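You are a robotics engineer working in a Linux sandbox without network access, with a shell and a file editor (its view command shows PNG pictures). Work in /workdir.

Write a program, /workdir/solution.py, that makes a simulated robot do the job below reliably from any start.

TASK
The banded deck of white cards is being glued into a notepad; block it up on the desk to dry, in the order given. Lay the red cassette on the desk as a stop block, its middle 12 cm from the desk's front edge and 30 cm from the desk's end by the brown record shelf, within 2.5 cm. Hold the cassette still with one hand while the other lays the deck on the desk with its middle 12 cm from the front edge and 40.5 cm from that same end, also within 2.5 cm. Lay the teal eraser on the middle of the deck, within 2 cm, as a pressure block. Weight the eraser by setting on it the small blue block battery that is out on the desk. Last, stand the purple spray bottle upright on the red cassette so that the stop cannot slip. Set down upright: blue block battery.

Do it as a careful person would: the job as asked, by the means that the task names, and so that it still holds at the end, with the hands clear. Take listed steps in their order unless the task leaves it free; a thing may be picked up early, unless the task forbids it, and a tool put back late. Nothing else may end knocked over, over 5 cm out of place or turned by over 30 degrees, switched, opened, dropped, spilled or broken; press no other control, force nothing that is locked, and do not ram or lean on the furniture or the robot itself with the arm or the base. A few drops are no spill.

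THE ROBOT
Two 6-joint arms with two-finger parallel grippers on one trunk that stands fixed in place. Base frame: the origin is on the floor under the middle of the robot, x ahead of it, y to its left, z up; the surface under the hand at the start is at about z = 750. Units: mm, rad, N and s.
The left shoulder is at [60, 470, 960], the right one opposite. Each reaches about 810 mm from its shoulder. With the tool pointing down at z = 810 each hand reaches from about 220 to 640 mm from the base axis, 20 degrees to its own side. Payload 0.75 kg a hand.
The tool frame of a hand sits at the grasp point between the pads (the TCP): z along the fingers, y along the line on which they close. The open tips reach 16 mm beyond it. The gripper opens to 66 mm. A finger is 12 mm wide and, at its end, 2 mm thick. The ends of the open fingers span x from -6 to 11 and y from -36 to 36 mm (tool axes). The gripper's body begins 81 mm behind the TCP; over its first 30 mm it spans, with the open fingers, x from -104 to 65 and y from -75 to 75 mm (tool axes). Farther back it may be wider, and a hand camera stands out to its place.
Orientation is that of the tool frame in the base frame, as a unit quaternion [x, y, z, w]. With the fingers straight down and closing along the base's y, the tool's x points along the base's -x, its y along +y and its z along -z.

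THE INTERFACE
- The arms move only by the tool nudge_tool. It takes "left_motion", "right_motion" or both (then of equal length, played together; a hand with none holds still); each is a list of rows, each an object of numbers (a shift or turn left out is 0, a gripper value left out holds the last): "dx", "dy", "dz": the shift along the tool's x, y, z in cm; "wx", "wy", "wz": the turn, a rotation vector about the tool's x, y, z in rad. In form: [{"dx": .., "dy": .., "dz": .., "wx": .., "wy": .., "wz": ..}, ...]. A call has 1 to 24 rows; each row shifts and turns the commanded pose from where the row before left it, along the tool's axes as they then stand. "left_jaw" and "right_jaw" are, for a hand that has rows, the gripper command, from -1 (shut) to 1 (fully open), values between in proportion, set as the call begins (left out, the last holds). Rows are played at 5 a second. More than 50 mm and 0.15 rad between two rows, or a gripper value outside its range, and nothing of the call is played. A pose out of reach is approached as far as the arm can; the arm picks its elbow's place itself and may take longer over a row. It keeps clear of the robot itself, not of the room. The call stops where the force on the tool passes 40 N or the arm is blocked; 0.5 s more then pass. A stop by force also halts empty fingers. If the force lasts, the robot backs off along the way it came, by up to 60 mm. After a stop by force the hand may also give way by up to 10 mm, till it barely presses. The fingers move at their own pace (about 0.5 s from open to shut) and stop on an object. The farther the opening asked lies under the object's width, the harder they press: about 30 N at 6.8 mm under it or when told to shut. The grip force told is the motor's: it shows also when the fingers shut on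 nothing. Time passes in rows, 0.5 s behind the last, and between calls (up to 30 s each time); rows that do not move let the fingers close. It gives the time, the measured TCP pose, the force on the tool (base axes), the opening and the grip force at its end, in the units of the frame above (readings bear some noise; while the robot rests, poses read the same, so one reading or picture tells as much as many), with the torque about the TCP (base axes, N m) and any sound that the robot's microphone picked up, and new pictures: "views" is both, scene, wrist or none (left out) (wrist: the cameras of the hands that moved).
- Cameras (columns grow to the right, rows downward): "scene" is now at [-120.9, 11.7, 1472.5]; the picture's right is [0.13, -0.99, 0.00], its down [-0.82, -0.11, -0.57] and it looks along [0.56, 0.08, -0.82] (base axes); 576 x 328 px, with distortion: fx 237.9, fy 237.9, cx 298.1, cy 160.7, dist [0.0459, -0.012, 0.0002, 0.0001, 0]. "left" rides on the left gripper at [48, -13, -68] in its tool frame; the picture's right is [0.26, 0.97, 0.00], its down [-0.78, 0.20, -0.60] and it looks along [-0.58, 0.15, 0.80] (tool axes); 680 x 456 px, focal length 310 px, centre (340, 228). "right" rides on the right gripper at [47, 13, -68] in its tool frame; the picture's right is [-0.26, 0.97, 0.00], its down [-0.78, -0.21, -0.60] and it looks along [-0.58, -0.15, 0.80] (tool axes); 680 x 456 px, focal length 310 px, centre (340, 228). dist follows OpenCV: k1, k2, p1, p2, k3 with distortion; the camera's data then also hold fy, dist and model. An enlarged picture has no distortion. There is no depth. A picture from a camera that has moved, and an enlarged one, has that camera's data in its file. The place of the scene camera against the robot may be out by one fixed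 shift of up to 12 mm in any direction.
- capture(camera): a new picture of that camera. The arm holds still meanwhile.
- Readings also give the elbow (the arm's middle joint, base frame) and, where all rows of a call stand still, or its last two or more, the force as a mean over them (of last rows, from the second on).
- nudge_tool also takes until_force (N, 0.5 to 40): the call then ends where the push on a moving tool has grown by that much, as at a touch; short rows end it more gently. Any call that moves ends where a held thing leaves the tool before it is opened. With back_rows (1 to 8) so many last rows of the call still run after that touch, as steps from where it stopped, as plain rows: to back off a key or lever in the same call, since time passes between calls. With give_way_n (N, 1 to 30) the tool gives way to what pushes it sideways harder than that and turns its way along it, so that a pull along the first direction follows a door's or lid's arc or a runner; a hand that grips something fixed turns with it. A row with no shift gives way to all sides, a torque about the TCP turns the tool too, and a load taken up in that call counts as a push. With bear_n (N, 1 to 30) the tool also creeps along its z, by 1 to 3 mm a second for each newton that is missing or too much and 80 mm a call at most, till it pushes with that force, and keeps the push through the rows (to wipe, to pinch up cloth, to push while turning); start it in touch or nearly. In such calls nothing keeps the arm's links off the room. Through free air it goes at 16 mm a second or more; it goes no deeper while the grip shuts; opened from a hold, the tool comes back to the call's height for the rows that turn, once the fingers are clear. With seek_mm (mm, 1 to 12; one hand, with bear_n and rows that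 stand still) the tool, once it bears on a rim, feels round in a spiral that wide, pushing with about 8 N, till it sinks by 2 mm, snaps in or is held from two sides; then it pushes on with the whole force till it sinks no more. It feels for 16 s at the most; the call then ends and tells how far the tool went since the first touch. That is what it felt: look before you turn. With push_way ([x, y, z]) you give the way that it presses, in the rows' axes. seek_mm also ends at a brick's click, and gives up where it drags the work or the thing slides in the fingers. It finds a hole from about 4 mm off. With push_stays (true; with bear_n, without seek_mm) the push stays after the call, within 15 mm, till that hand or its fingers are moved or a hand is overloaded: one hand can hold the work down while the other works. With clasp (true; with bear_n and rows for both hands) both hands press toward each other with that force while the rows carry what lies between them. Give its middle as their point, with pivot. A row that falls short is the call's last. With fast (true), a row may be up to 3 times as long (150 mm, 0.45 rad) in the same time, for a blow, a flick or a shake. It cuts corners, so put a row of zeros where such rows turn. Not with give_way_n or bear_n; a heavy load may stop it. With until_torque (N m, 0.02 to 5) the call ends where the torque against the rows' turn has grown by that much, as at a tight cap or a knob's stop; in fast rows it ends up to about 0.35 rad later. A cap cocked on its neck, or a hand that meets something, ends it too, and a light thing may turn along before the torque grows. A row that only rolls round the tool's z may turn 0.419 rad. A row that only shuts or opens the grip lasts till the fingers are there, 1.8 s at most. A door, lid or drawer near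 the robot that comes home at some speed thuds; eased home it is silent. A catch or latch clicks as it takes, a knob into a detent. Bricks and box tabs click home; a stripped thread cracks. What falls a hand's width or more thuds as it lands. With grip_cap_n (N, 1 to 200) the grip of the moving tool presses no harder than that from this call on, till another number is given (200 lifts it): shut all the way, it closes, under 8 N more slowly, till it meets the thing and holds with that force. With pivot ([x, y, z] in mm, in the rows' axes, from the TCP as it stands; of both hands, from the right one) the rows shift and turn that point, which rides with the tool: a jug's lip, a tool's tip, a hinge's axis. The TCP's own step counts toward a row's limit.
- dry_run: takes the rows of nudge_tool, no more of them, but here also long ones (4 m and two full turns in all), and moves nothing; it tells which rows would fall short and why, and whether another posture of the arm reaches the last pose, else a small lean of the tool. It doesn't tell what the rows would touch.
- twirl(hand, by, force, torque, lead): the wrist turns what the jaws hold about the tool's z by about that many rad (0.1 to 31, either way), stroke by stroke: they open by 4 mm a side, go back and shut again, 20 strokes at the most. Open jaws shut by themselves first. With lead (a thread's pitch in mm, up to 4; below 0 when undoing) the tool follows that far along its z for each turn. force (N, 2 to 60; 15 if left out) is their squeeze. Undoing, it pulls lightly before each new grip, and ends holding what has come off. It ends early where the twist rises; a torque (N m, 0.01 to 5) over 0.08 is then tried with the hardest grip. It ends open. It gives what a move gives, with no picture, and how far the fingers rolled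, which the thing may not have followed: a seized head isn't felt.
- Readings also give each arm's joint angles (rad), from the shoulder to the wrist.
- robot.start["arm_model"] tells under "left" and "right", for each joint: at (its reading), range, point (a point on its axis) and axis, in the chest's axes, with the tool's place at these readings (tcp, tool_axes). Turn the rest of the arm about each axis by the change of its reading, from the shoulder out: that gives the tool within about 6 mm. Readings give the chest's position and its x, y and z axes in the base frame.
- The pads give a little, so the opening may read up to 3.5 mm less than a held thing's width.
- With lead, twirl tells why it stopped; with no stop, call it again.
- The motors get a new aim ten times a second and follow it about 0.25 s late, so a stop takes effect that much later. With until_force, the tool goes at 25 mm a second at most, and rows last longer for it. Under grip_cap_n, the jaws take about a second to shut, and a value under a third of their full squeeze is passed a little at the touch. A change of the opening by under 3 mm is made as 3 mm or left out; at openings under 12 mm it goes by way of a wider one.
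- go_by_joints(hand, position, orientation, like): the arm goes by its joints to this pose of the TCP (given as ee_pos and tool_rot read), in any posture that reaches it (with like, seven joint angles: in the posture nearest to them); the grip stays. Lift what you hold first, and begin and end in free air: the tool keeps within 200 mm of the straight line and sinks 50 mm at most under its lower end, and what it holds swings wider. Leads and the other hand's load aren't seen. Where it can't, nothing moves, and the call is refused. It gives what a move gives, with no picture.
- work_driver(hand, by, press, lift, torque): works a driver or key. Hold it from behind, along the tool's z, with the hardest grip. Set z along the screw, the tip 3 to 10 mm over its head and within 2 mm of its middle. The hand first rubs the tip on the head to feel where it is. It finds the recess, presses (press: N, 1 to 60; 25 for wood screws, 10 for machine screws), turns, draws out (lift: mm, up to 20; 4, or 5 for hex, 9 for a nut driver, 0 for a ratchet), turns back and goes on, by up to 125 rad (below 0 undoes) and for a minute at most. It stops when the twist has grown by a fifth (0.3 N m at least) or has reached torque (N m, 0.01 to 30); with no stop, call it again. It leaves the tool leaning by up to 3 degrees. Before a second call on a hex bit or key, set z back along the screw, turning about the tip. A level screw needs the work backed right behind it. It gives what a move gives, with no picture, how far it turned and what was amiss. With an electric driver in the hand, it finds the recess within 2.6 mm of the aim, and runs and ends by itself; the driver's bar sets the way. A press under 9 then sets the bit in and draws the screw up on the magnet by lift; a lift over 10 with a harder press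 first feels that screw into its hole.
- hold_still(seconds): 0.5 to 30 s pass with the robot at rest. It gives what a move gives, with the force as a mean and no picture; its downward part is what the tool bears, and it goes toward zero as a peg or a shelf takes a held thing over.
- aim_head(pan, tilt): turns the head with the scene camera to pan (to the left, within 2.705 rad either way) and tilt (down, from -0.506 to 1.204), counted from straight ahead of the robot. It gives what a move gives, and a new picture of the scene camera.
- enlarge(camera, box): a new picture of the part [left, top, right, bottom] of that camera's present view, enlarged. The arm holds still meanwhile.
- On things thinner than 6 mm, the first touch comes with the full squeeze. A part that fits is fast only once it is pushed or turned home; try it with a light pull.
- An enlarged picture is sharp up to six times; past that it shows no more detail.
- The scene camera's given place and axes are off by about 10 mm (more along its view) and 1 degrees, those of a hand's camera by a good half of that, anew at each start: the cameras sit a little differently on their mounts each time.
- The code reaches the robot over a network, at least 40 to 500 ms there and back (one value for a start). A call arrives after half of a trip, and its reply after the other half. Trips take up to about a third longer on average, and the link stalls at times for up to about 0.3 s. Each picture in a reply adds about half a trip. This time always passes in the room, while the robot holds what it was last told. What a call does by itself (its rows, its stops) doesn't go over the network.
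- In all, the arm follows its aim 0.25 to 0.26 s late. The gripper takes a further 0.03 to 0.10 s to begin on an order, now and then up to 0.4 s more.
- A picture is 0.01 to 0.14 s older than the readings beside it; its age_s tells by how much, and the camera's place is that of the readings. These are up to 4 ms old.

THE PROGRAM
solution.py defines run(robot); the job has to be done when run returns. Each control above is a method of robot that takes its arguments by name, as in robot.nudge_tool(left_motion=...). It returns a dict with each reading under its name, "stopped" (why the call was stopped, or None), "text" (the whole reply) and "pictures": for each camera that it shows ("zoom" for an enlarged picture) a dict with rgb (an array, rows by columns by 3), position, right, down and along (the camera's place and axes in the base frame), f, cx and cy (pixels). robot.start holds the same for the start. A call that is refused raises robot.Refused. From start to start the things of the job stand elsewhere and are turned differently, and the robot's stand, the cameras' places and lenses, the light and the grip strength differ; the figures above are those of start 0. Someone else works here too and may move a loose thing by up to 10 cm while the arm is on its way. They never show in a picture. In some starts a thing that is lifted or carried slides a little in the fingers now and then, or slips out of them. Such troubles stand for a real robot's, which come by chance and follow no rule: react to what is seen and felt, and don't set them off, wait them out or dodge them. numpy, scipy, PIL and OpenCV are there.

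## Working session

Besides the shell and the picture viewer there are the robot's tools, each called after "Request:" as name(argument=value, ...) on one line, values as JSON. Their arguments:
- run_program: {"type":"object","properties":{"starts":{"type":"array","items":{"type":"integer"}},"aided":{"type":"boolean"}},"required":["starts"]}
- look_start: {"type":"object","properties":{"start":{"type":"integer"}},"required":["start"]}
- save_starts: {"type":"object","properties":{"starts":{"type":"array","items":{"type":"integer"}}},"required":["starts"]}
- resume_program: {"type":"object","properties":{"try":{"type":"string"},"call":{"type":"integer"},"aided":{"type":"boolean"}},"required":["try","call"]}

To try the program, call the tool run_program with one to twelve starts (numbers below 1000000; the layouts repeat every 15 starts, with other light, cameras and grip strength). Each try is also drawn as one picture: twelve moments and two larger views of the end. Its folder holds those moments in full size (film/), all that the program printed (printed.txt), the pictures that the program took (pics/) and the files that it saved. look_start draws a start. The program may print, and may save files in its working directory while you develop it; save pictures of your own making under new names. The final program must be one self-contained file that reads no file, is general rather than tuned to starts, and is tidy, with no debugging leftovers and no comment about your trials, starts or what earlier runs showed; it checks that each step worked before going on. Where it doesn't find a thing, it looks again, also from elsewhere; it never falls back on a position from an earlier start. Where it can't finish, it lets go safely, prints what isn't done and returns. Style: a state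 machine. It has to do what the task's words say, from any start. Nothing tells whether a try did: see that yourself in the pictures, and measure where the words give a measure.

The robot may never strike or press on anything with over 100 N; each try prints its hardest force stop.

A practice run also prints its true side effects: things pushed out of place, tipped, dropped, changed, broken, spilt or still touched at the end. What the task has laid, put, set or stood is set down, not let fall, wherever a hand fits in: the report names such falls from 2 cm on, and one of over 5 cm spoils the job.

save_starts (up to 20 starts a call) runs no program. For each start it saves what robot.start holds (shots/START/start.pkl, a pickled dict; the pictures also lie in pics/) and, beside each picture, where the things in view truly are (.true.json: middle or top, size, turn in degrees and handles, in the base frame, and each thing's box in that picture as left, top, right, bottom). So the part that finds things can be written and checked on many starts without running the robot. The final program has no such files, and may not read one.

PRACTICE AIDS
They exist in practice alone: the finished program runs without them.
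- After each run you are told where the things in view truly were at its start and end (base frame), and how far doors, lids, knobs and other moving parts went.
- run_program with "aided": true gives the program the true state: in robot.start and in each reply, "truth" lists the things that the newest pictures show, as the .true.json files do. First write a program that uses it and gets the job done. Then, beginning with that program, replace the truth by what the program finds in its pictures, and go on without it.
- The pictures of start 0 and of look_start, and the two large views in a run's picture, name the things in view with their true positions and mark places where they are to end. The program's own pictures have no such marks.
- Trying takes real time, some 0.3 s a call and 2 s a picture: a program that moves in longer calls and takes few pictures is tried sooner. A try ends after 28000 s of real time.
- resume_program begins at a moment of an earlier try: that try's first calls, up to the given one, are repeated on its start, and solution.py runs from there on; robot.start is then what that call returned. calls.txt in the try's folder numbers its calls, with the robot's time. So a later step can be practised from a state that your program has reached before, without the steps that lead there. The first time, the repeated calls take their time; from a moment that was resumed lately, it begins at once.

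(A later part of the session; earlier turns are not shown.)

```bash
cd /workdir && cat src/40_arm.py src/50_desk.py
```

```text
# ---------------------------------------------------------------- moving an arm

JOINT_RANGE = np.array([[-2.95, -1.7, 0.62, -2.9, 0.22, -2.9], [2.95, 1.12, 3.0, 2.9, 2.1, 2.9]])
FINGER_BALLS = [(4, -3, 9), (7, -20, 14), (10, -40, 22), (10, -62, 25)]  # outward from the pad, z, radius
BODY_BALLS = [(0, y, -93, 20) for y in (-60, -30, 0, 30, 60)] + [
    (52, -13, -76, 19), (52, 13, -76, 19), (-5, 0, -120, 34), (-50, 0, -122, 22), (-82, 0, -122, 30),
    (0, 0, -165, 33), (0, 0, -200, 38)]
FOREARM_BALLS = [(0, 0, -z, 40) for z in (55, 110, 170, 235, 300)]
PARKING = {"left": shift(200, 420, 1100) @ pointing(-0.5, 0.0), "right": shift(250, -450, 1080) @ pointing(0.5, 0.0)}
COMPLIANCE = np.array([5.0, 6.5, 3.7]) * 1e-6  # of the three big joints, rad per N mm
PATH_STEPS = 50


def softness(q):
    """How far each joint sags from its command under the arm's weight, and how far friction makes it trail."""
    strain = math.sin(q[1] + 0.2) + 0.7 * math.sin(q[1] + q[2])
    return np.array([0, -18, -3, 0, 0, 0]) * strain * 1e-3, np.array([2.5, 9 + 7 * abs(strain), 5.5, 2, 2, 3]) * 1e-3


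def bulges(low):
    """Offsets along a path that bend it aside and, unless it is to stay low, well upward."""
    random, share = np.random.default_rng(1), np.linspace(0, 1, PATH_STEPS)
    offsets = [np.zeros((PATH_STEPS, 3))]
    for size in np.geomspace(20, 300, 120):
        knots = [0, random.uniform(0.1, 0.45), random.uniform(0.55, 0.9), 1]
        bends = size * (random.normal(0, 0.5, 3) + random.normal(0, 0.2, (2, 3)))
        bends[:, Z] = np.abs(bends[:, Z]) * (random.choice([0, 0, 0.1, 0.5]) if low else 1.5)
        offsets.append(np.column_stack([np.interp(share, knots, [0, *way, 0]) for way in bends.T]))
    return np.array(offsets)


@dataclass
class Load:
    """A thing in a hand, and its pose in the tool frame."""
    thing: Thing
    within: np.ndarray


class Arm:
    """One arm with its gripper and camera. Its poses are true ones, after calibration."""

    def __init__(self, robot, hand):
        self.robot, self.hand = robot, hand
        self.linkage = Linkage(hand, robot.start)
        self.load = None
        self.read(robot.start)
        self.aim = self.q + softness(self.q)[0]  # the motor angles that were last commanded
        self.effort = np.zeros(3)  # the force read at the end of the last move, less the load's weight

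    def read(self, reply):
        self.q, self.gap = joints_in(reply, self.hand), reply[self.hand + "_finger_gap"]

    @property
    def pose(self):
        return self.linkage.true_tool(self.q)

    # -- reach and room

    def angles(self, poses):
        """Motor angles for poses, and how far they stay inside the joints' range (below 0: out of reach)."""
        q = self.linkage.motor_angles(poses)
        spare = np.minimum(q - JOINT_RANGE[0], JOINT_RANGE[1] - q).min(-1)
        return np.nan_to_num(q), np.nan_to_num(spare, nan=-1.0)

    def balls(self, q, gap=None):
        """Centres and radii of balls that fill hand and forearm; without a gap, the fingers are left out."""
        _, wrist, tool = self.linkage.frames(q + self.linkage.deviation(q))
        fingers = [] if gap is None else [(0, side * (gap / 2 + out), z, radius)
                                          for side in (1, -1) for out, z, radius in FINGER_BALLS]
        hand, forearm = np.array(fingers + BODY_BALLS, float), np.array(FOREARM_BALLS, float)
        centres = np.concatenate([apply(tool, hand[:, :3]), apply(wrist, forearm[:, :3])], -2)
        return centres, np.r_[hand[:, 3], forearm[:, 3]]

    def solids(self, pose=None):
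        """Hand and forearm as they are, or as they would be in a pose."""
        balls = self.balls(self.q, self.gap) if pose is None else self.balls(self.angles(pose)[0], OPENING)
        return [Solid(shift(*centre), np.zeros(3), radius) for centre, radius in zip(*balls)]

    def direct_lines(self, start, goal, load):
        """The plainest ways between two poses. A load turns either way about the vertical and keeps its height."""
        if load is None:
            return self.linkage.true_tool(np.linspace(*self.angles(np.array([start, goal]))[0], PATH_STEPS))[None]
        spin = yaw_of(goal @ np.linalg.inv(start))
        lines = np.array([sweep(start, goal, way, PATH_STEPS)
                          for way in (spin, spin - math.copysign(2 * math.pi, spin))])
        feet = load.thing.foot(lines @ load.within)
        return shift(z=np.linspace(feet[0, 0], feet[0, -1], PATH_STEPS) - feet) @ lines

    def route(self, start, goal, solids, load=None, margin=30.0):
        """A path of motor angles between two poses that keeps clear of the solids, or None.

        A load stays low, and may pass close over what is lower still.
        """
        spare = self.angles(np.array([start, goal]))[1]
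        if spare[1] < 0:
            return None
        lines = self.direct_lines(start, goal, load)
        for offsets in (np.zeros((1, PATH_STEPS, 3)), bulges(low=load is not None)):
            poses = (shift(*np.moveaxis(offsets, -1, 0))[:, None] @ lines).reshape(-1, PATH_STEPS, 4, 4)
            paths, leeway = self.angles(poses)
            turns = np.abs(np.diff(paths, axis=1)).max(2)
            possible = (leeway.min(1) > min(spare[0], 0) - 0.04) & (turns.max(1) < 0.4)
            if not possible.any():
                continue
            poses, paths = poses[possible], paths[possible]
            steps = np.linalg.norm(np.diff(poses[..., :3, 3], axis=1), axis=-1) + 40 * turns[possible]
            cost = steps.sum(1)
            room = clearance(*self.balls(paths, self.gap if load is None else OPENING / 2), solids) / margin
            if load is not None:
                carried = apply(poses @ load.within, load.thing.bulk)
                feet = carried[..., Z].min(-1)
                tall = [solid for solid in solids if solid.top() > max(feet.min() - 4, solids[0].top())]
                room = np.minimum(room, clearance(carried, 0.0, tall) / (0.8 * margin))
                cost += 8 * (feet.mean(1) - feet.min())
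            tightest = np.minimum(room[:, 0], room[:, -1])
            if len(offsets) == 1 and (room.min(1) < np.minimum(tightest, 1) - 0.1).all():
                continue
            cost += 25 * (crowding(room[:, 1:], 1.0) * steps).sum(1)
            cost[room.min(1) < np.minimum(tightest - 0.1, 0.3)] = np.inf
            if cost.min() < np.inf:
                return paths[cost.argmin()]
        return None

    # -- motion

    def nudge(self, rows, **options):
        reply = self.robot.nudge_tool(**{self.hand + "_motion": rows}, **options)
        self.read(reply)
        if any(rows) or "bear_n" in options:
            self.effort = np.add(reply[self.hand + "_ft_force"], (0, 0, self.load.thing.weight if self.load else 0))
        if reply["stopped"]:
            raise Setback(reply["stopped"])
        return reply

    def lag(self):
        """How far the joints trail their command: as was planned, unless the motors' effort tells otherwise."""
        sag, play = softness(self.q)
        lag = np.clip(self.aim - self.q - sag, -play, play)
        wrists = self.linkage.frames(self.q + 1e-3 * np.eye(4, 6, -1))[1][:, :3, 3]
        felt = -COMPLIANCE * (1e3 * (wrists[1:] - wrists[0]) @ self.effort) - 0.27 * sag[:3]
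        lag[:3] = np.where(np.abs(felt - lag[:3]) > 0.008, felt, lag[:3])
        return lag

    def follow(self, path, pace, rest=1):
        """Follows a path of motor angles, easing in and out; pace is the mean travel per row."""
        tools = self.linkage.frames(path)[2]
        steps = np.maximum(np.linalg.norm(np.diff(tools[:, :3, 3], axis=0), axis=1),
                           250 * np.linalg.norm(np.diff(tools[:, :3, :3], axis=0), axis=(1, 2)) / math.sqrt(2))
        travel = np.r_[0, np.cumsum(steps + 1e-6)]
        marks = travel[-1] * (1 - np.cos(np.linspace(0, math.pi, 2 + math.ceil(travel[-1] / pace)))) / 2
        wanted = np.column_stack([np.interp(marks, travel, joint) for joint in path.T])
        lag, rows = self.lag(), []
        self.aim = self.q + softness(self.q)[0] + lag
        for before, q in zip(np.vstack([self.q, wanted[1:-1]]), wanted[1:]):
            sag, play = softness(q)
            lag = np.clip(lag + 12 * (q - before), -play, play)
            rows += self.rows(self.aim, q + sag + lag)
            self.aim = q + sag + lag
        rows += [{}] * rest
        for first in range(0, len(rows), 24):
            self.nudge(rows[first:first + 24])

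    def rows(self, start, end):
        """Rows that take the commanded pose from one set of motor angles to another."""
        step = between(*self.linkage.frames([start, end])[2])
        if np.linalg.norm(step[:3]) > 48 or np.linalg.norm(step[3:]) > 0.145:
            return self.rows(start, (start + end) / 2) + self.rows((start + end) / 2, end)
        return [dict(zip(("dx", "dy", "dz", "wx", "wy", "wz"), (step * [0.1, 0.1, 0.1, 1, 1, 1]).tolist()))]

    def travel(self, goal, solids, margin=30.0, short=0.0):
        """Goes to a pose, or till it is so far short of it, round whatever is in the way."""
        path = self.route(self.pose, goal, solids, self.load, margin)
        if path is None:
            raise Setback(f"no free way for the {self.hand} hand")
        left = np.linalg.norm(self.linkage.true_tool(path)[:, :3, 3] - goal[:3, 3], axis=1)
        self.follow(path[:2 + np.nonzero(left >= short)[0][-1]], 22 if self.load is None else 12)

    def glide(self, *stops, pace=8, rest=1):
        """Goes in straight lines through poses."""
        path, spare = self.angles(np.concatenate([sweep(a, b) for a, b in zip((self.pose, *stops), stops)]))
        if spare.min() < -0.15 or np.abs(np.diff(path, axis=0)).max() > 0.5:
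            raise Setback(f"out of reach for the {self.hand} hand")
        self.follow(path, pace, rest)

    def settle(self, goal, tolerance=1.8):
        """Goes to a pose and corrects what the soft joints leave."""
        for _ in range(3):
            self.glide(goal, rest=2)
            if np.linalg.norm(between(self.pose, goal)[:3]) < tolerance:
                break

    def press_down(self, force, rows, stay=False):
        """Creeps straight down till the hand bears on something with this force. Returns the view from there."""
        return self.look(rows, bear_n=force, push_way=(-self.pose[Z, :3]).tolist(), push_stays=stay)

    def set_gap(self, gap):
        self.nudge([{}] * 3, **{self.hand + "_jaw": float(np.clip(2 * gap / OPENING - 1, -1, 1))})

    def look(self, rows=2, **options):
        picture = self.nudge([{}] * rows, views="wrist", **options)["pictures"][self.hand]
        return View(picture, self.linkage, self.q, self.gap)


# ---------------------------------------------------------------- what is known of the desk

PLATFORM = Solid.spanning((-400, 176), (-700, 700), (0, 834))  # the robot's own stand
WORK_AREA = ((200, 700), (-400, 400))  # what the arms reach
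FRONT_RIM = 4.0  # by which the lit top stops short of the front edge
FROM_FRONT = 120.0
FROM_END = {CASSETTE: 300.0, DECK: 405.0}
RESTS_ON = {ERASER: DECK, BATTERY: ERASER, BOTTLE: CASSETTE}
ALLOWED = {CASSETTE: (14, 17), DECK: (19, 19), ERASER: (15, 15), BATTERY: (17, 10), BOTTLE: (20, 18)}  # along, across
BERTH = {BATTERY: 3.0, BOTTLE: 5.0}  # more room for what tips easily
CLEAR = 0.65  # fit that leaves no room for a better one
SURE = 0.45  # fit from which a thing counts as found
LIKELY = 0.3  # fit that bears out what is expected anyway


class Desk:
    """The desk's corner, the things' last seen poses, and how far the job has got."""

    def __init__(self):
        self.front, self.end, self.level = None, None, DESK_HEIGHT
        self.poses = {}
        self.doubtful = set(THINGS)  # to be looked for before they are relied on
        self.laid = ()

    def area(self):
        return WORK_AREA if self.front is None else ((self.front, self.front + 430), (self.end - 800, self.end))

    def around(self, thing):
        return tuple((middle - 130, middle + 130) for middle in self.middle(thing)[:2])

    def middle(self, thing):
        return (self.poses[thing] @ shift(z=thing.size[Z] / 2))[:3, 3]

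    def solids(self, but=()):
        """What to keep clear of, the desk top first: the stand, the gear at the back and the things of the job."""
        back = self.area()[X][1]
        fixed = [Solid.spanning((0, 1500), (-1500, 1500), (0, self.level)), PLATFORM,
                 Solid.spanning((back - 30, 1500), (-1500, 1500), (0, self.level + 30)),
                 Solid.spanning((back + 70, 1500), (-1500, 1500), (0, self.level + 250))]
        return fixed + [replace(solid, radius=BERTH.get(thing, 0.0))
                        for thing in self.poses if thing not in but for solid in self.solids_of([thing])]

    def solids_of(self, things):
        return [solid for thing in things for solid in thing.solids(self.poses[thing])]

    # -- seeing

    def find_corner(self, views):
        """Finds the front edge and the left end, where the white top stops. Tells whether both are clear."""
        views = [view.without([PLATFORM.corners().clip((0, -700, 700))] if view.gap is None else []) for view in views]
        x, y = np.meshgrid(np.arange(120.0, 640), np.arange(520.0, -300, -1), indexing="ij")
        white = colour_share(views, "white", np.dstack([x, y, np.full(x.shape, self.level)]))

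        def rise(profile):
            """Where a profile turns white for good, and by how much. The shaded rim below the top doesn't count."""
            near = 20 + np.cumsum(0.5 - profile)[20:300].argmax()
            outside, inside = np.median(profile[max(near - 80, 0):near]), np.median(profile[near:near + 80])
            return near - 20 + np.cumsum(0.65 * inside - profile[near - 20:near + 40]).argmax(), inside - outside

        row, front_step = rise(np.percentile(white[:, 340:700], 60, axis=1))
        column, end_step = rise(np.percentile(white[row + 10:row + 230], 60, axis=0))
        self.front, self.end = x[row, 0] - FRONT_RIM, y[0, column]
        return min(front_step, end_step) > 0.4

    def find_level(self, views):
        """Takes the height of the top from the flat things that lie on it."""
        heights = []
        for thing in (CASSETTE, DECK):
            if thing in self.poses:
                pose = self.poses[thing]
                clear = [view for view in views if thing.outline.support(pose[None], [view], 4.0)[0][0] > 0.4]
                if len(clear) > 2:
                    heights.append(thing.outline.fit(pose, clear, RESTING * [1, 1, 6, 1, 1, 1])[Z, 3])
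        rise = np.mean(heights) - self.level if heights else 0.0
        self.level += rise
        self.poses = {thing: shift(z=rise) @ pose for thing, pose in self.poses.items()}

    def views_of(self, thing, views):
        """The views, less what the taller things hide."""
        tops = {some: max(solid.top() for solid in self.solids_of([some])) for some in self.poses}
        taller = self.solids_of(other for other in tops if tops[other] > tops.get(thing, np.inf) + 5)
        return [view.without(solid.corners() for solid in taller) for view in views]

    def could_rest(self, thing, pose):
        """Whether a thing in this pose is borne under its middle, and is not inside another."""
        points = apply(pose, thing.bulk)
        beneath = np.r_[points[:, :2].mean(0), points[:, Z].min() - 4]
        others = self.solids_of(other for other in self.poses if other is not thing and other not in self.doubtful
                                and other.foot(self.poses[other]) < beneath[Z] + 8)
        borne = beneath[Z] < self.level or clearance(beneath[None], 0.0, others) < 1
        return borne and clearance(points + [0, 0, 4], 0.0, others) > -3

    def search(self, thing, views, area=None, enough=SURE):
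        """Looks for a thing that stands or lies on the desk or on a flat thing. Tells whether it is found."""
        floors = [(area or self.area(), self.level)]
        for base in RESTS_ON.values():
            if thing in RESTS_ON and base is not thing and base in self.poses and base not in self.doubtful:
                x, y, z = (self.poses[base] @ shift(z=base.size[Z]))[:3, 3]
                floors.append((((x - 40, x + 40), (y - 55, y + 55)), z))
        views = self.views_of(thing, views)
        found = [thing.find(views, *floor, stance) for floor in floors for stance in (np.eye(4), *thing.stances)]
        pose, quality = max(found, key=lambda fit: fit[1] + 0.1 * fit[0][Z, Z] + 0.2 * self.could_rest(thing, fit[0]))
        if quality >= enough:
            self.poses[thing] = pose
        return quality >= enough

    def refit(self, thing, views, freedom=RESTING):
        """Measures a thing where it was last seen, in views from close by. Returns the fit; 0 if it is not there."""
        views = self.views_of(thing, views)
        pose = thing.outline.fit(self.poses[thing], views, freedom)
        support = thing.outline.support(pose[None], views, 1.5)[0][0]
        if support < SURE:
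            return 0.0
        self.poses[thing] = pose
        self.doubtful.discard(thing)
        return support

    def measure(self, thing, views, freedom=RESTING):
        """Measures a thing where it was last seen or, if it fits better, near there. Tells whether it is found."""
        self.doubtful.add(thing)
        support = self.refit(thing, views, freedom)
        if support < CLEAR and self.search(thing, views, self.around(thing), max(support, SURE)):
            self.doubtful.discard(thing)
        return thing not in self.doubtful

    def watch(self, view):
        """Compares a view from afar with what is known. Follows loose things that have been moved; about
        those that are laid or stacked it only raises a doubt."""
        for thing, pose in list(self.poses.items()):
            views = self.views_of(thing, [view])
            if thing.outline.support(pose[None], views, 1.5)[1][0] < 0.5:
                continue
            seen = thing.outline.fit(pose, views, RESTING)
            support = thing.outline.support(seen[None], views, 1.5)[0][0]
            moved = np.linalg.norm(seen[:3, 3] - pose[:3, 3]) > 12
            if thing in self.laid or thing.foot(pose) > self.level + 5:
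                if moved or support < LIKELY:
                    self.doubtful.add(thing)
                continue
            if moved and support >= SURE:
                self.poses[thing] = seen
            if support < CLEAR:
                self.search(thing, [view], self.around(thing), max(support, SURE))

    # -- where things are to go

    def mark(self, thing):
        """The pose in which the task wants a thing."""
        if thing in RESTS_ON:
            return upright(self.poses[RESTS_ON[thing]]) @ shift(z=RESTS_ON[thing].size[Z])
        return shift(self.front + FROM_FRONT, self.end - FROM_END[thing], self.level) @ turn(Z, math.pi / 2)

    def goals(self, thing):
        """The poses to aim for: the mark, either way round. The deck keeps a small gap to the cassette."""
        goal = self.mark(thing)
        if thing is DECK:
            goal[Y, 3] = np.clip(self.poses[CASSETTE][Y, 3] - 107, goal[Y, 3] - 14, goal[Y, 3])
        return np.array([goal, goal @ turn(Z, math.pi)])

    def misplacement(self, thing, goal):
        """How far a thing is from resting at a goal, as a share of what is allowed."""
        off = np.linalg.solve(goal, self.poses[thing])
        rests = abs(off[Z, 3]) < 6 and off[Z, Z] > 0.99 and self.could_rest(thing, self.poses[thing])
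        return np.linalg.norm(off[:2, 3] / ALLOWED[thing]) if rests else np.inf

    def in_place(self, thing):
        return thing in self.laid and thing not in self.doubtful and self.misplacement(thing, self.mark(thing)) < 1

    def lying_on(self, thing):
        """The things that rest on a thing, or on what rests on it."""
        pose = self.poses[thing]
        length, width, height = thing.size
        above = Solid.spanning((2 - length / 2, length / 2 - 2), (2 - width / 2, width / 2 - 2), (height, 300), pose)
        return [other for other, at in self.poses.items() if other is not thing and not is_lying(pose)
                and other.foot(at) > pose[Z, 3] + 5 and above.distance(apply(at, other.bulk)).min() < 0]

    def in_the_way(self, thing):
        """The things that lie on a thing or where it is to go, the uppermost first."""
        place = thing.solids(self.goals(thing)[0])[0]
        blocking = []
        for other, pose in self.poses.items():
            margin = 1 if {thing, other} == set(FROM_END) and other in self.laid else 12
            points = apply(pose, other.bulk)
            beneath = points[:, Z].max() < place.corners()[:, Z].min() + 4
            if other is not thing and not beneath and place.distance(points).min() < margin:
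                blocking += [other] + self.lying_on(other)
        return sorted(blocking + self.lying_on(thing), key=lambda other: -other.foot(self.poses[other]))

    def inward(self, thing):
        """A short shift that takes a thing towards where an arm reaches well, and not into the others."""
        angles = np.arange(16) * math.pi / 8
        steps = shift(60 * np.cos(angles), 60 * np.sin(angles))
        ends = apply(steps @ self.poses[thing], thing.bulk)
        away = np.linalg.norm(np.abs(ends[..., :2].mean(1)) - (360, 180), axis=1)
        return steps[np.argmin(away + 300 * crowding(clearance(ends, 0.0, self.solids(but=[thing])[1:]), 30))]

    def free_spots(self, thing, near, attitudes, keep_free=()):
        """Poses on the desk, clear of the other things and of the places that the job needs."""
        spots = block(self.front + np.arange(70, 280, 20), self.end - np.arange(80, 660, 20), [self.level])
        needed = [solid for flat in FROM_END for solid in flat.solids(self.mark(flat))]
        columns = spots[:, None] + block([0], [0], np.arange(5, thing.size[Z], 50))
        room = clearance(columns, thing.size[X] / 2, [*self.solids(but=[thing])[1:], *needed, *keep_free], 120.0)
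        cost = np.linalg.norm(spots[:, :2] - near[:2], axis=1) + 800 * crowding(room, 50 + thing.size[Z] / 4)
        best = spots[np.argsort(cost)[[0, 3, 9, 25]]]
        return (shift(*best.T)[:, None] @ attitudes).reshape(-1, 4, 4)
```

```bash
cd /workdir && cat src/60_handler.py
```

```text
# ---------------------------------------------------------------- handling

# From a grasp to where the hand's camera sees the whole thing, the best first.
VANTAGES = shift([35, 0, 60, -35, 45, 0], 0, [-85, -85, -60, -80, -52, -56])


@dataclass
class Plan:
    """Which hand takes a thing, how, and where it puts it."""
    thing: Thing
    arm: Arm
    grip: Grip
    tool: np.ndarray  # the tool's pose in the thing's frame
    choice: int  # among the goals
    height: float  # at which the thing is carried

    def raised(self, pose):
        return shift(z=self.height - self.thing.foot(pose)) @ pose


def pressing_grip(thing, pose):
    """Two fingertips on top of a low thing, spread apart if it is broad."""
    points = apply(pose, thing.bulk)
    top = np.linalg.solve(pose, shift(*points[:, :2].mean(0), points[:, Z].max()) @ turn(Z, yaw_of(pose)))
    if thing in (CASSETTE, DECK):
        tools = tools_at([(-24, 0, 0), (0, 0, 0), (24, 0, 0)], 0, range(0, 360, 30), range(-40, 41, 10))
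        return Grip(top @ tools, 0, 30, straight_in(30))
    return Grip(top @ tools_at([(0, 0, 0)], 0, range(0, 360, 30)), 0, 6, straight_in(30))


def vantage_costs(arm, grasps, solids):
    """How awkward each vantage near each grasp is; infinite where it cannot be had."""
    q, spare = arm.angles(grasps[..., None, :, :] @ VANTAGES)
    room = clearance(*arm.balls(q, OPENING), solids)
    cost = crowding(spare, 0.08) + crowding(room, 20) + 0.12 * np.arange(len(VANTAGES))
    return np.where((spare > 0) & (room > 4), cost, np.inf)


def vantage(arm, grasp, solids):
    """A pose near a grasp from which to look at the thing."""
    return grasp @ VANTAGES[vantage_costs(arm, grasp, solids).argmin()]


def grasp_costs(arm, thing, pose, grip, stops, solids):
    """How awkward each of a grip's tool poses is with the thing in this pose; infinite where it cannot be had."""
    grasps, foot = pose @ grip.tools, thing.foot(pose)
    tools = grasps @ stops[:, None]
    q, spare = arm.angles(tools)
    hand = arm.balls(q, grip.opening)
    tips = apply(tools, block([TIP[X]], (-grip.opening / 2 - 2, grip.opening / 2 + 2), [TIP[Z] - 3]))
    room = np.min([clearance(*hand, [solid for solid in solids if solid.top() >= foot + 14]),
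                   clearance(*hand, [solid for solid in solids if solid.top() < foot + 14]) + 12,
                   clearance(*arm.balls(q), thing.solids(pose)) + 5,
                   2 * clearance(tips, 0.0, [solid for solid in solids if solid.top() > foot + 4])], 0)
    cost = 3 * (1 + grasps[:, Z, Z]) + 4 * crowding(room, 35).max(0) + crowding(spare, 0.35).max(0)
    cost += vantage_costs(arm, grasps, solids + thing.solids(pose)).min(-1)
    return np.where((spare.min(0) > 0) & (room.min(0) > 4), cost, np.inf)


class Handler:
    """Looks, picks up, sets down and holds, with either hand."""

    def __init__(self, robot):
        self.robot = robot
        self.arms = [Arm(robot, hand) for hand in HANDS]
        self.head, self.scene = Head(), robot.start["pictures"]["scene"]
        self.desk = Desk()
        self.random = np.random.default_rng(0)
        self.holder = None  # the arm that holds a thing down
        self.snags = 0  # setbacks since a step last worked

    def other(self, arm):
        return self.arms[arm is self.arms[0]]

    def free_arms(self):
        return [arm for arm in self.arms if arm is not self.holder]

    def solids(self, arm):
        return self.desk.solids() + self.other(arm).solids()

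    def park(self, *arms):
        """Takes hands up and out of the head's view, the higher one first."""
        for arm in sorted(arms, key=lambda arm: -arm.pose[Z, 3]):
            if arm is not self.holder and np.linalg.norm((arm.pose - PARKING[arm.hand])[:3, 3]) > 60:
                arm.travel(PARKING[arm.hand], self.solids(arm), 45)

    def jitter(self, costs):
        """Costs with some chance in them after a setback, so that a retry goes another way."""
        return costs + self.random.uniform(0, 0.6 * self.snags, np.shape(costs))

    # -- looking

    def overview(self):
        """An enlarged picture of the work area from the head, with the arms masked out."""
        points = np.r_[block(*WORK_AREA, [DESK_HEIGHT]), [(560, 250, DESK_HEIGHT + 230)]]
        local = apply(np.linalg.inv(camera_pose_in(self.scene)), points)
        pixels = local[:, :2] / local[:, 2:] * self.scene["f"] + (self.scene["cx"], self.scene["cy"])
        size = np.array(self.scene["rgb"].shape[1::-1])
        half = size / 2 * min((np.ptp(pixels, axis=0) / size).max(), 0.9)
        middle = np.clip((pixels.min(0) + pixels.max(0)) / 2, half, size - half)
        box = np.r_[middle - half, middle + half].round().astype(int).tolist()
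        picture = self.robot.enlarge(camera="scene", box=box)["pictures"]["zoom"]
        view = View(picture, self.head, camera_pose_in(picture))
        return view.without(solid.corners() for arm in self.arms for solid in arm.solids())

    def watch(self):
        """Checks from the head whether anything has been moved. Returns the view."""
        view = self.overview()
        self.desk.watch(view)
        return view

    def look_at(self, arm, target, distance, unlike=(), margin=40):
        """Views (one, or none) of a spot from a free place, in a posture unlike the given ones or else a near one."""
        count = 600
        tools = pointing(*(self.random.uniform(-limit, limit, count) for limit in (math.pi, 0.7, 0.45)))
        cameras = tools @ arm.linkage.mount()
        distances = distance * self.random.uniform(0.8, 1.2, (count, 1))
        tools[:, :3, 3] = target - cameras[:, :3, 3] - cameras[:, :3, Z] * distances
        q, spare = arm.angles(tools)
        solids = self.solids(arm)
        good = (spare > 0.1) & (cameras[:, Z, Z] < -0.62) & (clearance(*arm.balls(q, arm.gap), solids) > margin)
        changes = np.linalg.norm((q - np.array([arm.q, *unlike])[:, None]) * [3, 3, 3, 1, 2, 0.7], axis=-1)
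        merit = np.minimum(changes.min(0), 2.5) - 0.1 * changes[0] if len(unlike) else -changes[0]
        for index in [i for i in np.argsort(-merit) if good[i]][:5]:
            path = arm.route(arm.pose, tools[index], solids, margin=margin)
            if path is not None:
                arm.follow(path, 22)
                return [arm.look()]
        return []

    def look_round(self, arm, targets, count, margin=40):
        """So many views from unlike postures, going through the targets (a spot and a distance each) in turn."""
        views = []
        for spot, distance in itertools.islice(itertools.cycle(targets), 2 * count):
            if len(views) < count:
                views += self.look_at(arm, spot, distance, [view.reading for view in views], margin)
        return views

    def look_closely(self, thing):
        """Looks from several sides at where a thing is thought to be. Tells whether it is found there or near."""
        desk, spot = self.desk, self.desk.middle(thing)
        for arm in sorted(self.free_arms(), key=lambda arm: np.linalg.norm(arm.linkage.shoulder - spot)):
            self.park(self.other(arm))
            views = self.look_round(arm, [(spot, 200 + thing.size[Z] / 2)], 3)
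            if views and (desk.search(thing, views, desk.around(thing)) or desk.refit(thing, views)):
                return True
        return False

    def look_all_over(self, arm, thing):
        desk = self.desk
        self.park(self.other(arm))
        targets = [((desk.front + x, desk.end - 360 + arm.linkage.side * y, desk.level), 330)
                   for x, y in ((120, 180), (250, 20), (250, 180))]
        views = self.look_round(arm, targets, len(targets))
        return bool(views) and desk.search(thing, views)

    def seek(self, thing):
        """Looks for a thing where it is thought to be, then where the head sees it, then all over the desk.

        The bottle is tall enough to be struck, so the head looks for it before a hand comes near.
        """
        desk = self.desk
        if thing is BOTTLE or thing not in desk.poses or not self.look_closely(thing):
            self.park(*self.arms)
            desk.search(thing, [self.overview()])
            if not (thing in desk.poses and self.look_closely(thing)
                    or any(self.look_all_over(arm, thing) for arm in self.free_arms())):
                raise Setback(f"the {thing.name} is not to be seen")
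        desk.doubtful.discard(thing)

    def close_in(self, arm, thing, tool, hover):
        """Brings a hand to just short of a pose on a thing. Tells whether the thing was still about where it was."""
        desk, before = self.desk, self.desk.poses[thing]

        def stayed():
            step = between(before, desk.poses[thing])
            return np.linalg.norm(step[:3]) < 18 and np.linalg.norm(step[3:]) < 0.3

        self.park(self.other(arm))
        if arm.pose[Z, 3] < before[Z, 3] + thing.size[Z] + 40:
            self.park(arm)
        arm.set_gap(OPENING)
        lookout = vantage(arm, before @ tool, self.solids(arm))
        arm.travel(lookout, self.solids(arm))
        overview, views = self.watch(), [arm.look()]
        if not desk.measure(thing, views + [overview] * (thing is BOTTLE)) or not stayed():
            return False
        arm.glide(desk.poses[thing] @ tool @ hover, pace=12)
        if thing is BOTTLE:
            self.watch()
        else:
            views.append(arm.look())
            if desk.refit(thing, views[1:]):
                desk.refit(thing, views)
            else:
                arm.glide(lookout, pace=12)
                if not desk.measure(thing, [arm.look()]) or not stayed():
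                    return False
                arm.glide(desk.poses[thing] @ tool @ hover, pace=12)
        return stayed()

    # -- picking up and setting down

    def plan(self, thing, goals, ignoring=()):
        """The least awkward way to take a thing to one of the goals, or None."""
        pose, options = self.desk.poses[thing], []
        solids = self.desk.solids(but=(thing, *ignoring)) + (self.holder.solids() if self.holder else [])
        highest = max(thing.foot(pose), thing.foot(goals[0]))
        height = max(self.desk.level + 20, highest + 12 + thing.size[Z] / 25)
        for arm, grip in itertools.product(self.free_arms(), thing.grips):
            pick = grip.cost + grasp_costs(arm, thing, pose, grip, grip.way_in, solids)
            for choice, goal in enumerate(goals if pick.min() < np.inf else ()):
                costs = pick + grasp_costs(arm, thing, goal, grip, np.array([grip.way_in[0], np.eye(4)]), solids)
                costs = self.jitter(costs) + 0.1 * np.linalg.norm(between(pose, goal)[3:])
                costs += np.linalg.norm((goal - pose)[:2, 3]) / 300
                options += [(cost, Plan(thing, arm, grip, tool, choice, height))
                            for cost, tool in zip(costs, grip.tools) if cost < np.inf]
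        for _, plan in sorted(options, key=lambda option: option[0])[:25]:
            start, goal = (plan.raised(end) @ plan.tool for end in (pose, goals[plan.choice]))
            arm, around = plan.arm, solids + thing.solids(pose)
            if (arm.route(start, goal, solids, Load(thing, np.linalg.inv(plan.tool))) is not None
                    and arm.route(PARKING[arm.hand], vantage(arm, pose @ plan.tool, around), around) is not None):
                return plan
        return None

    def pick_up(self, plan):
        """Closes the fingers on the thing, and checks by their gap that they have it."""
        arm, grip, pose = plan.arm, plan.grip, self.desk.poses[plan.thing]
        if grip.opening < OPENING:
            arm.set_gap(grip.opening)
        for stop in grip.way_in[1:]:
            arm.settle(pose @ plan.tool @ stop, 2.3)
        arm.set_gap(0)
        if not -5 < arm.gap - grip.width < 6:
            raise Setback(f"missed the {plan.thing.name}")
        within = np.linalg.inv(plan.tool)
        within[[X, Z], 3] = np.linalg.solve(arm.pose, pose)[[X, Z], 3]
        arm.load = Load(plan.thing, within)
        del self.desk.poses[plan.thing]

    def check_load(self, plan):
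        """Sees that the thing is still held, and how far it has slid. Returns the hand's view, less the thing."""
        arm, load, outline = plan.arm, plan.arm.load, plan.thing.outline
        view = arm.look()
        if arm.gap < plan.grip.width - 6:
            raise Setback(f"the {load.thing.name} slipped out")
        views = [self.overview() if load.thing is BOTTLE else view]
        pose = outline.fit(arm.pose @ load.within, views, GRIPPED)
        if outline.support(pose[None], views, 1.0)[0][0] > LIKELY:
            load.within = np.linalg.solve(arm.pose, pose)
        return view.without(solid.corners() for solid in load.thing.solids(arm.pose @ load.within))

    def lower_onto(self, plan, goal):
        """Lowers the thing till it rests, lets go and draws the fingers out."""
        arm = plan.arm
        tool = goal @ np.linalg.inv(arm.load.within)
        arm.settle(shift(z=7) @ tool)
        arm.glide(shift(z=2) @ tool, pace=3)
        arm.press_down(2, 6)
        self.release(plan, plan.thing.foot(goal))

    def release(self, plan, level):
        arm, thing = plan.arm, plan.thing
        pose = arm.pose @ arm.load.within
        pose = pose if is_lying(pose) else upright(pose)
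        self.desk.poses[thing] = shift(z=level - thing.foot(pose)) @ pose
        self.desk.doubtful.add(thing)
        arm.load = None
        arm.set_gap(plan.grip.opening)
        arm.glide(arm.pose @ plan.grip.way_in[0], pace=5)

    def put_back(self, plan, hurry):
        """Gets rid of a load, if it is still held: on a free spot nearby or, in a hurry, straight down."""
        arm, thing, desk = plan.arm, plan.thing, self.desk
        arm.nudge([{}] * 3)
        if arm.gap > plan.grip.width - 6:
            pose = arm.pose @ arm.load.within
            beneath = shift(z=desk.level - thing.foot(pose)) @ pose
            if not hurry and clearance(apply(beneath, thing.bulk), 0.0, desk.solids()[1:]) < 5:
                spot = desk.free_spots(thing, pose[:3, 3], turn(Z, yaw_of(pose)))[0]
                arm.travel(plan.raised(spot) @ np.linalg.inv(arm.load.within), self.solids(arm))
            arm.press_down(2, 18)
        self.release(plan, desk.level)

    def back_off(self, arm):
        """Opens an empty hand and draws it back from where it is, as far as the arm allows."""
        arm.set_gap(arm.gap + 24)
        for goal in (arm.pose @ shift(z=-50), shift(z=50) @ arm.pose, arm.pose @ shift(z=-25)):
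            if arm.angles(goal)[1] > -0.1:
                return arm.glide(goal, pace=12)

    # -- holding

    def press_on(self, arm, thing, keep_free=()):
        """Holds a low thing down with two fingertips, the hand clear of the given solids. Tells whether it does."""
        desk, pose = self.desk, self.desk.poses[thing]
        grip = pressing_grip(thing, pose)
        costs = grasp_costs(arm, thing, pose, grip, grip.way_in, desk.solids(but=[thing]))
        costs += 7 * crowding(clearance(*arm.balls(arm.angles(pose @ grip.tools)[0], grip.opening), keep_free), 60)
        if costs.min() == np.inf:
            raise Setback(f"no way to hold the {thing.name}")
        place = grip.tools[self.jitter(costs).argmin()]
        if not self.close_in(arm, thing, place, grip.way_in[0]):
            return False
        tool = desk.poses[thing] @ place
        self.holder = arm
        arm.set_gap(grip.opening)
        arm.settle(shift(z=10) @ tool, 2.5)
        arm.glide(shift(z=3) @ tool, pace=3)
        desk.refit(thing, [arm.press_down(4, 8, stay=True)])
        if abs(arm.pose[Z, 3] - tool[Z, 3]) > 7:
            raise Setback(f"the fingertips are not on the {thing.name}")
        return True

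    def release_hold(self):
        arm, self.holder = self.holder, None
        if arm is not None:
            arm.glide(shift(z=16) @ arm.pose, shift(z=16) @ arm.pose @ shift(z=-50), pace=6)
            arm.set_gap(OPENING)
```

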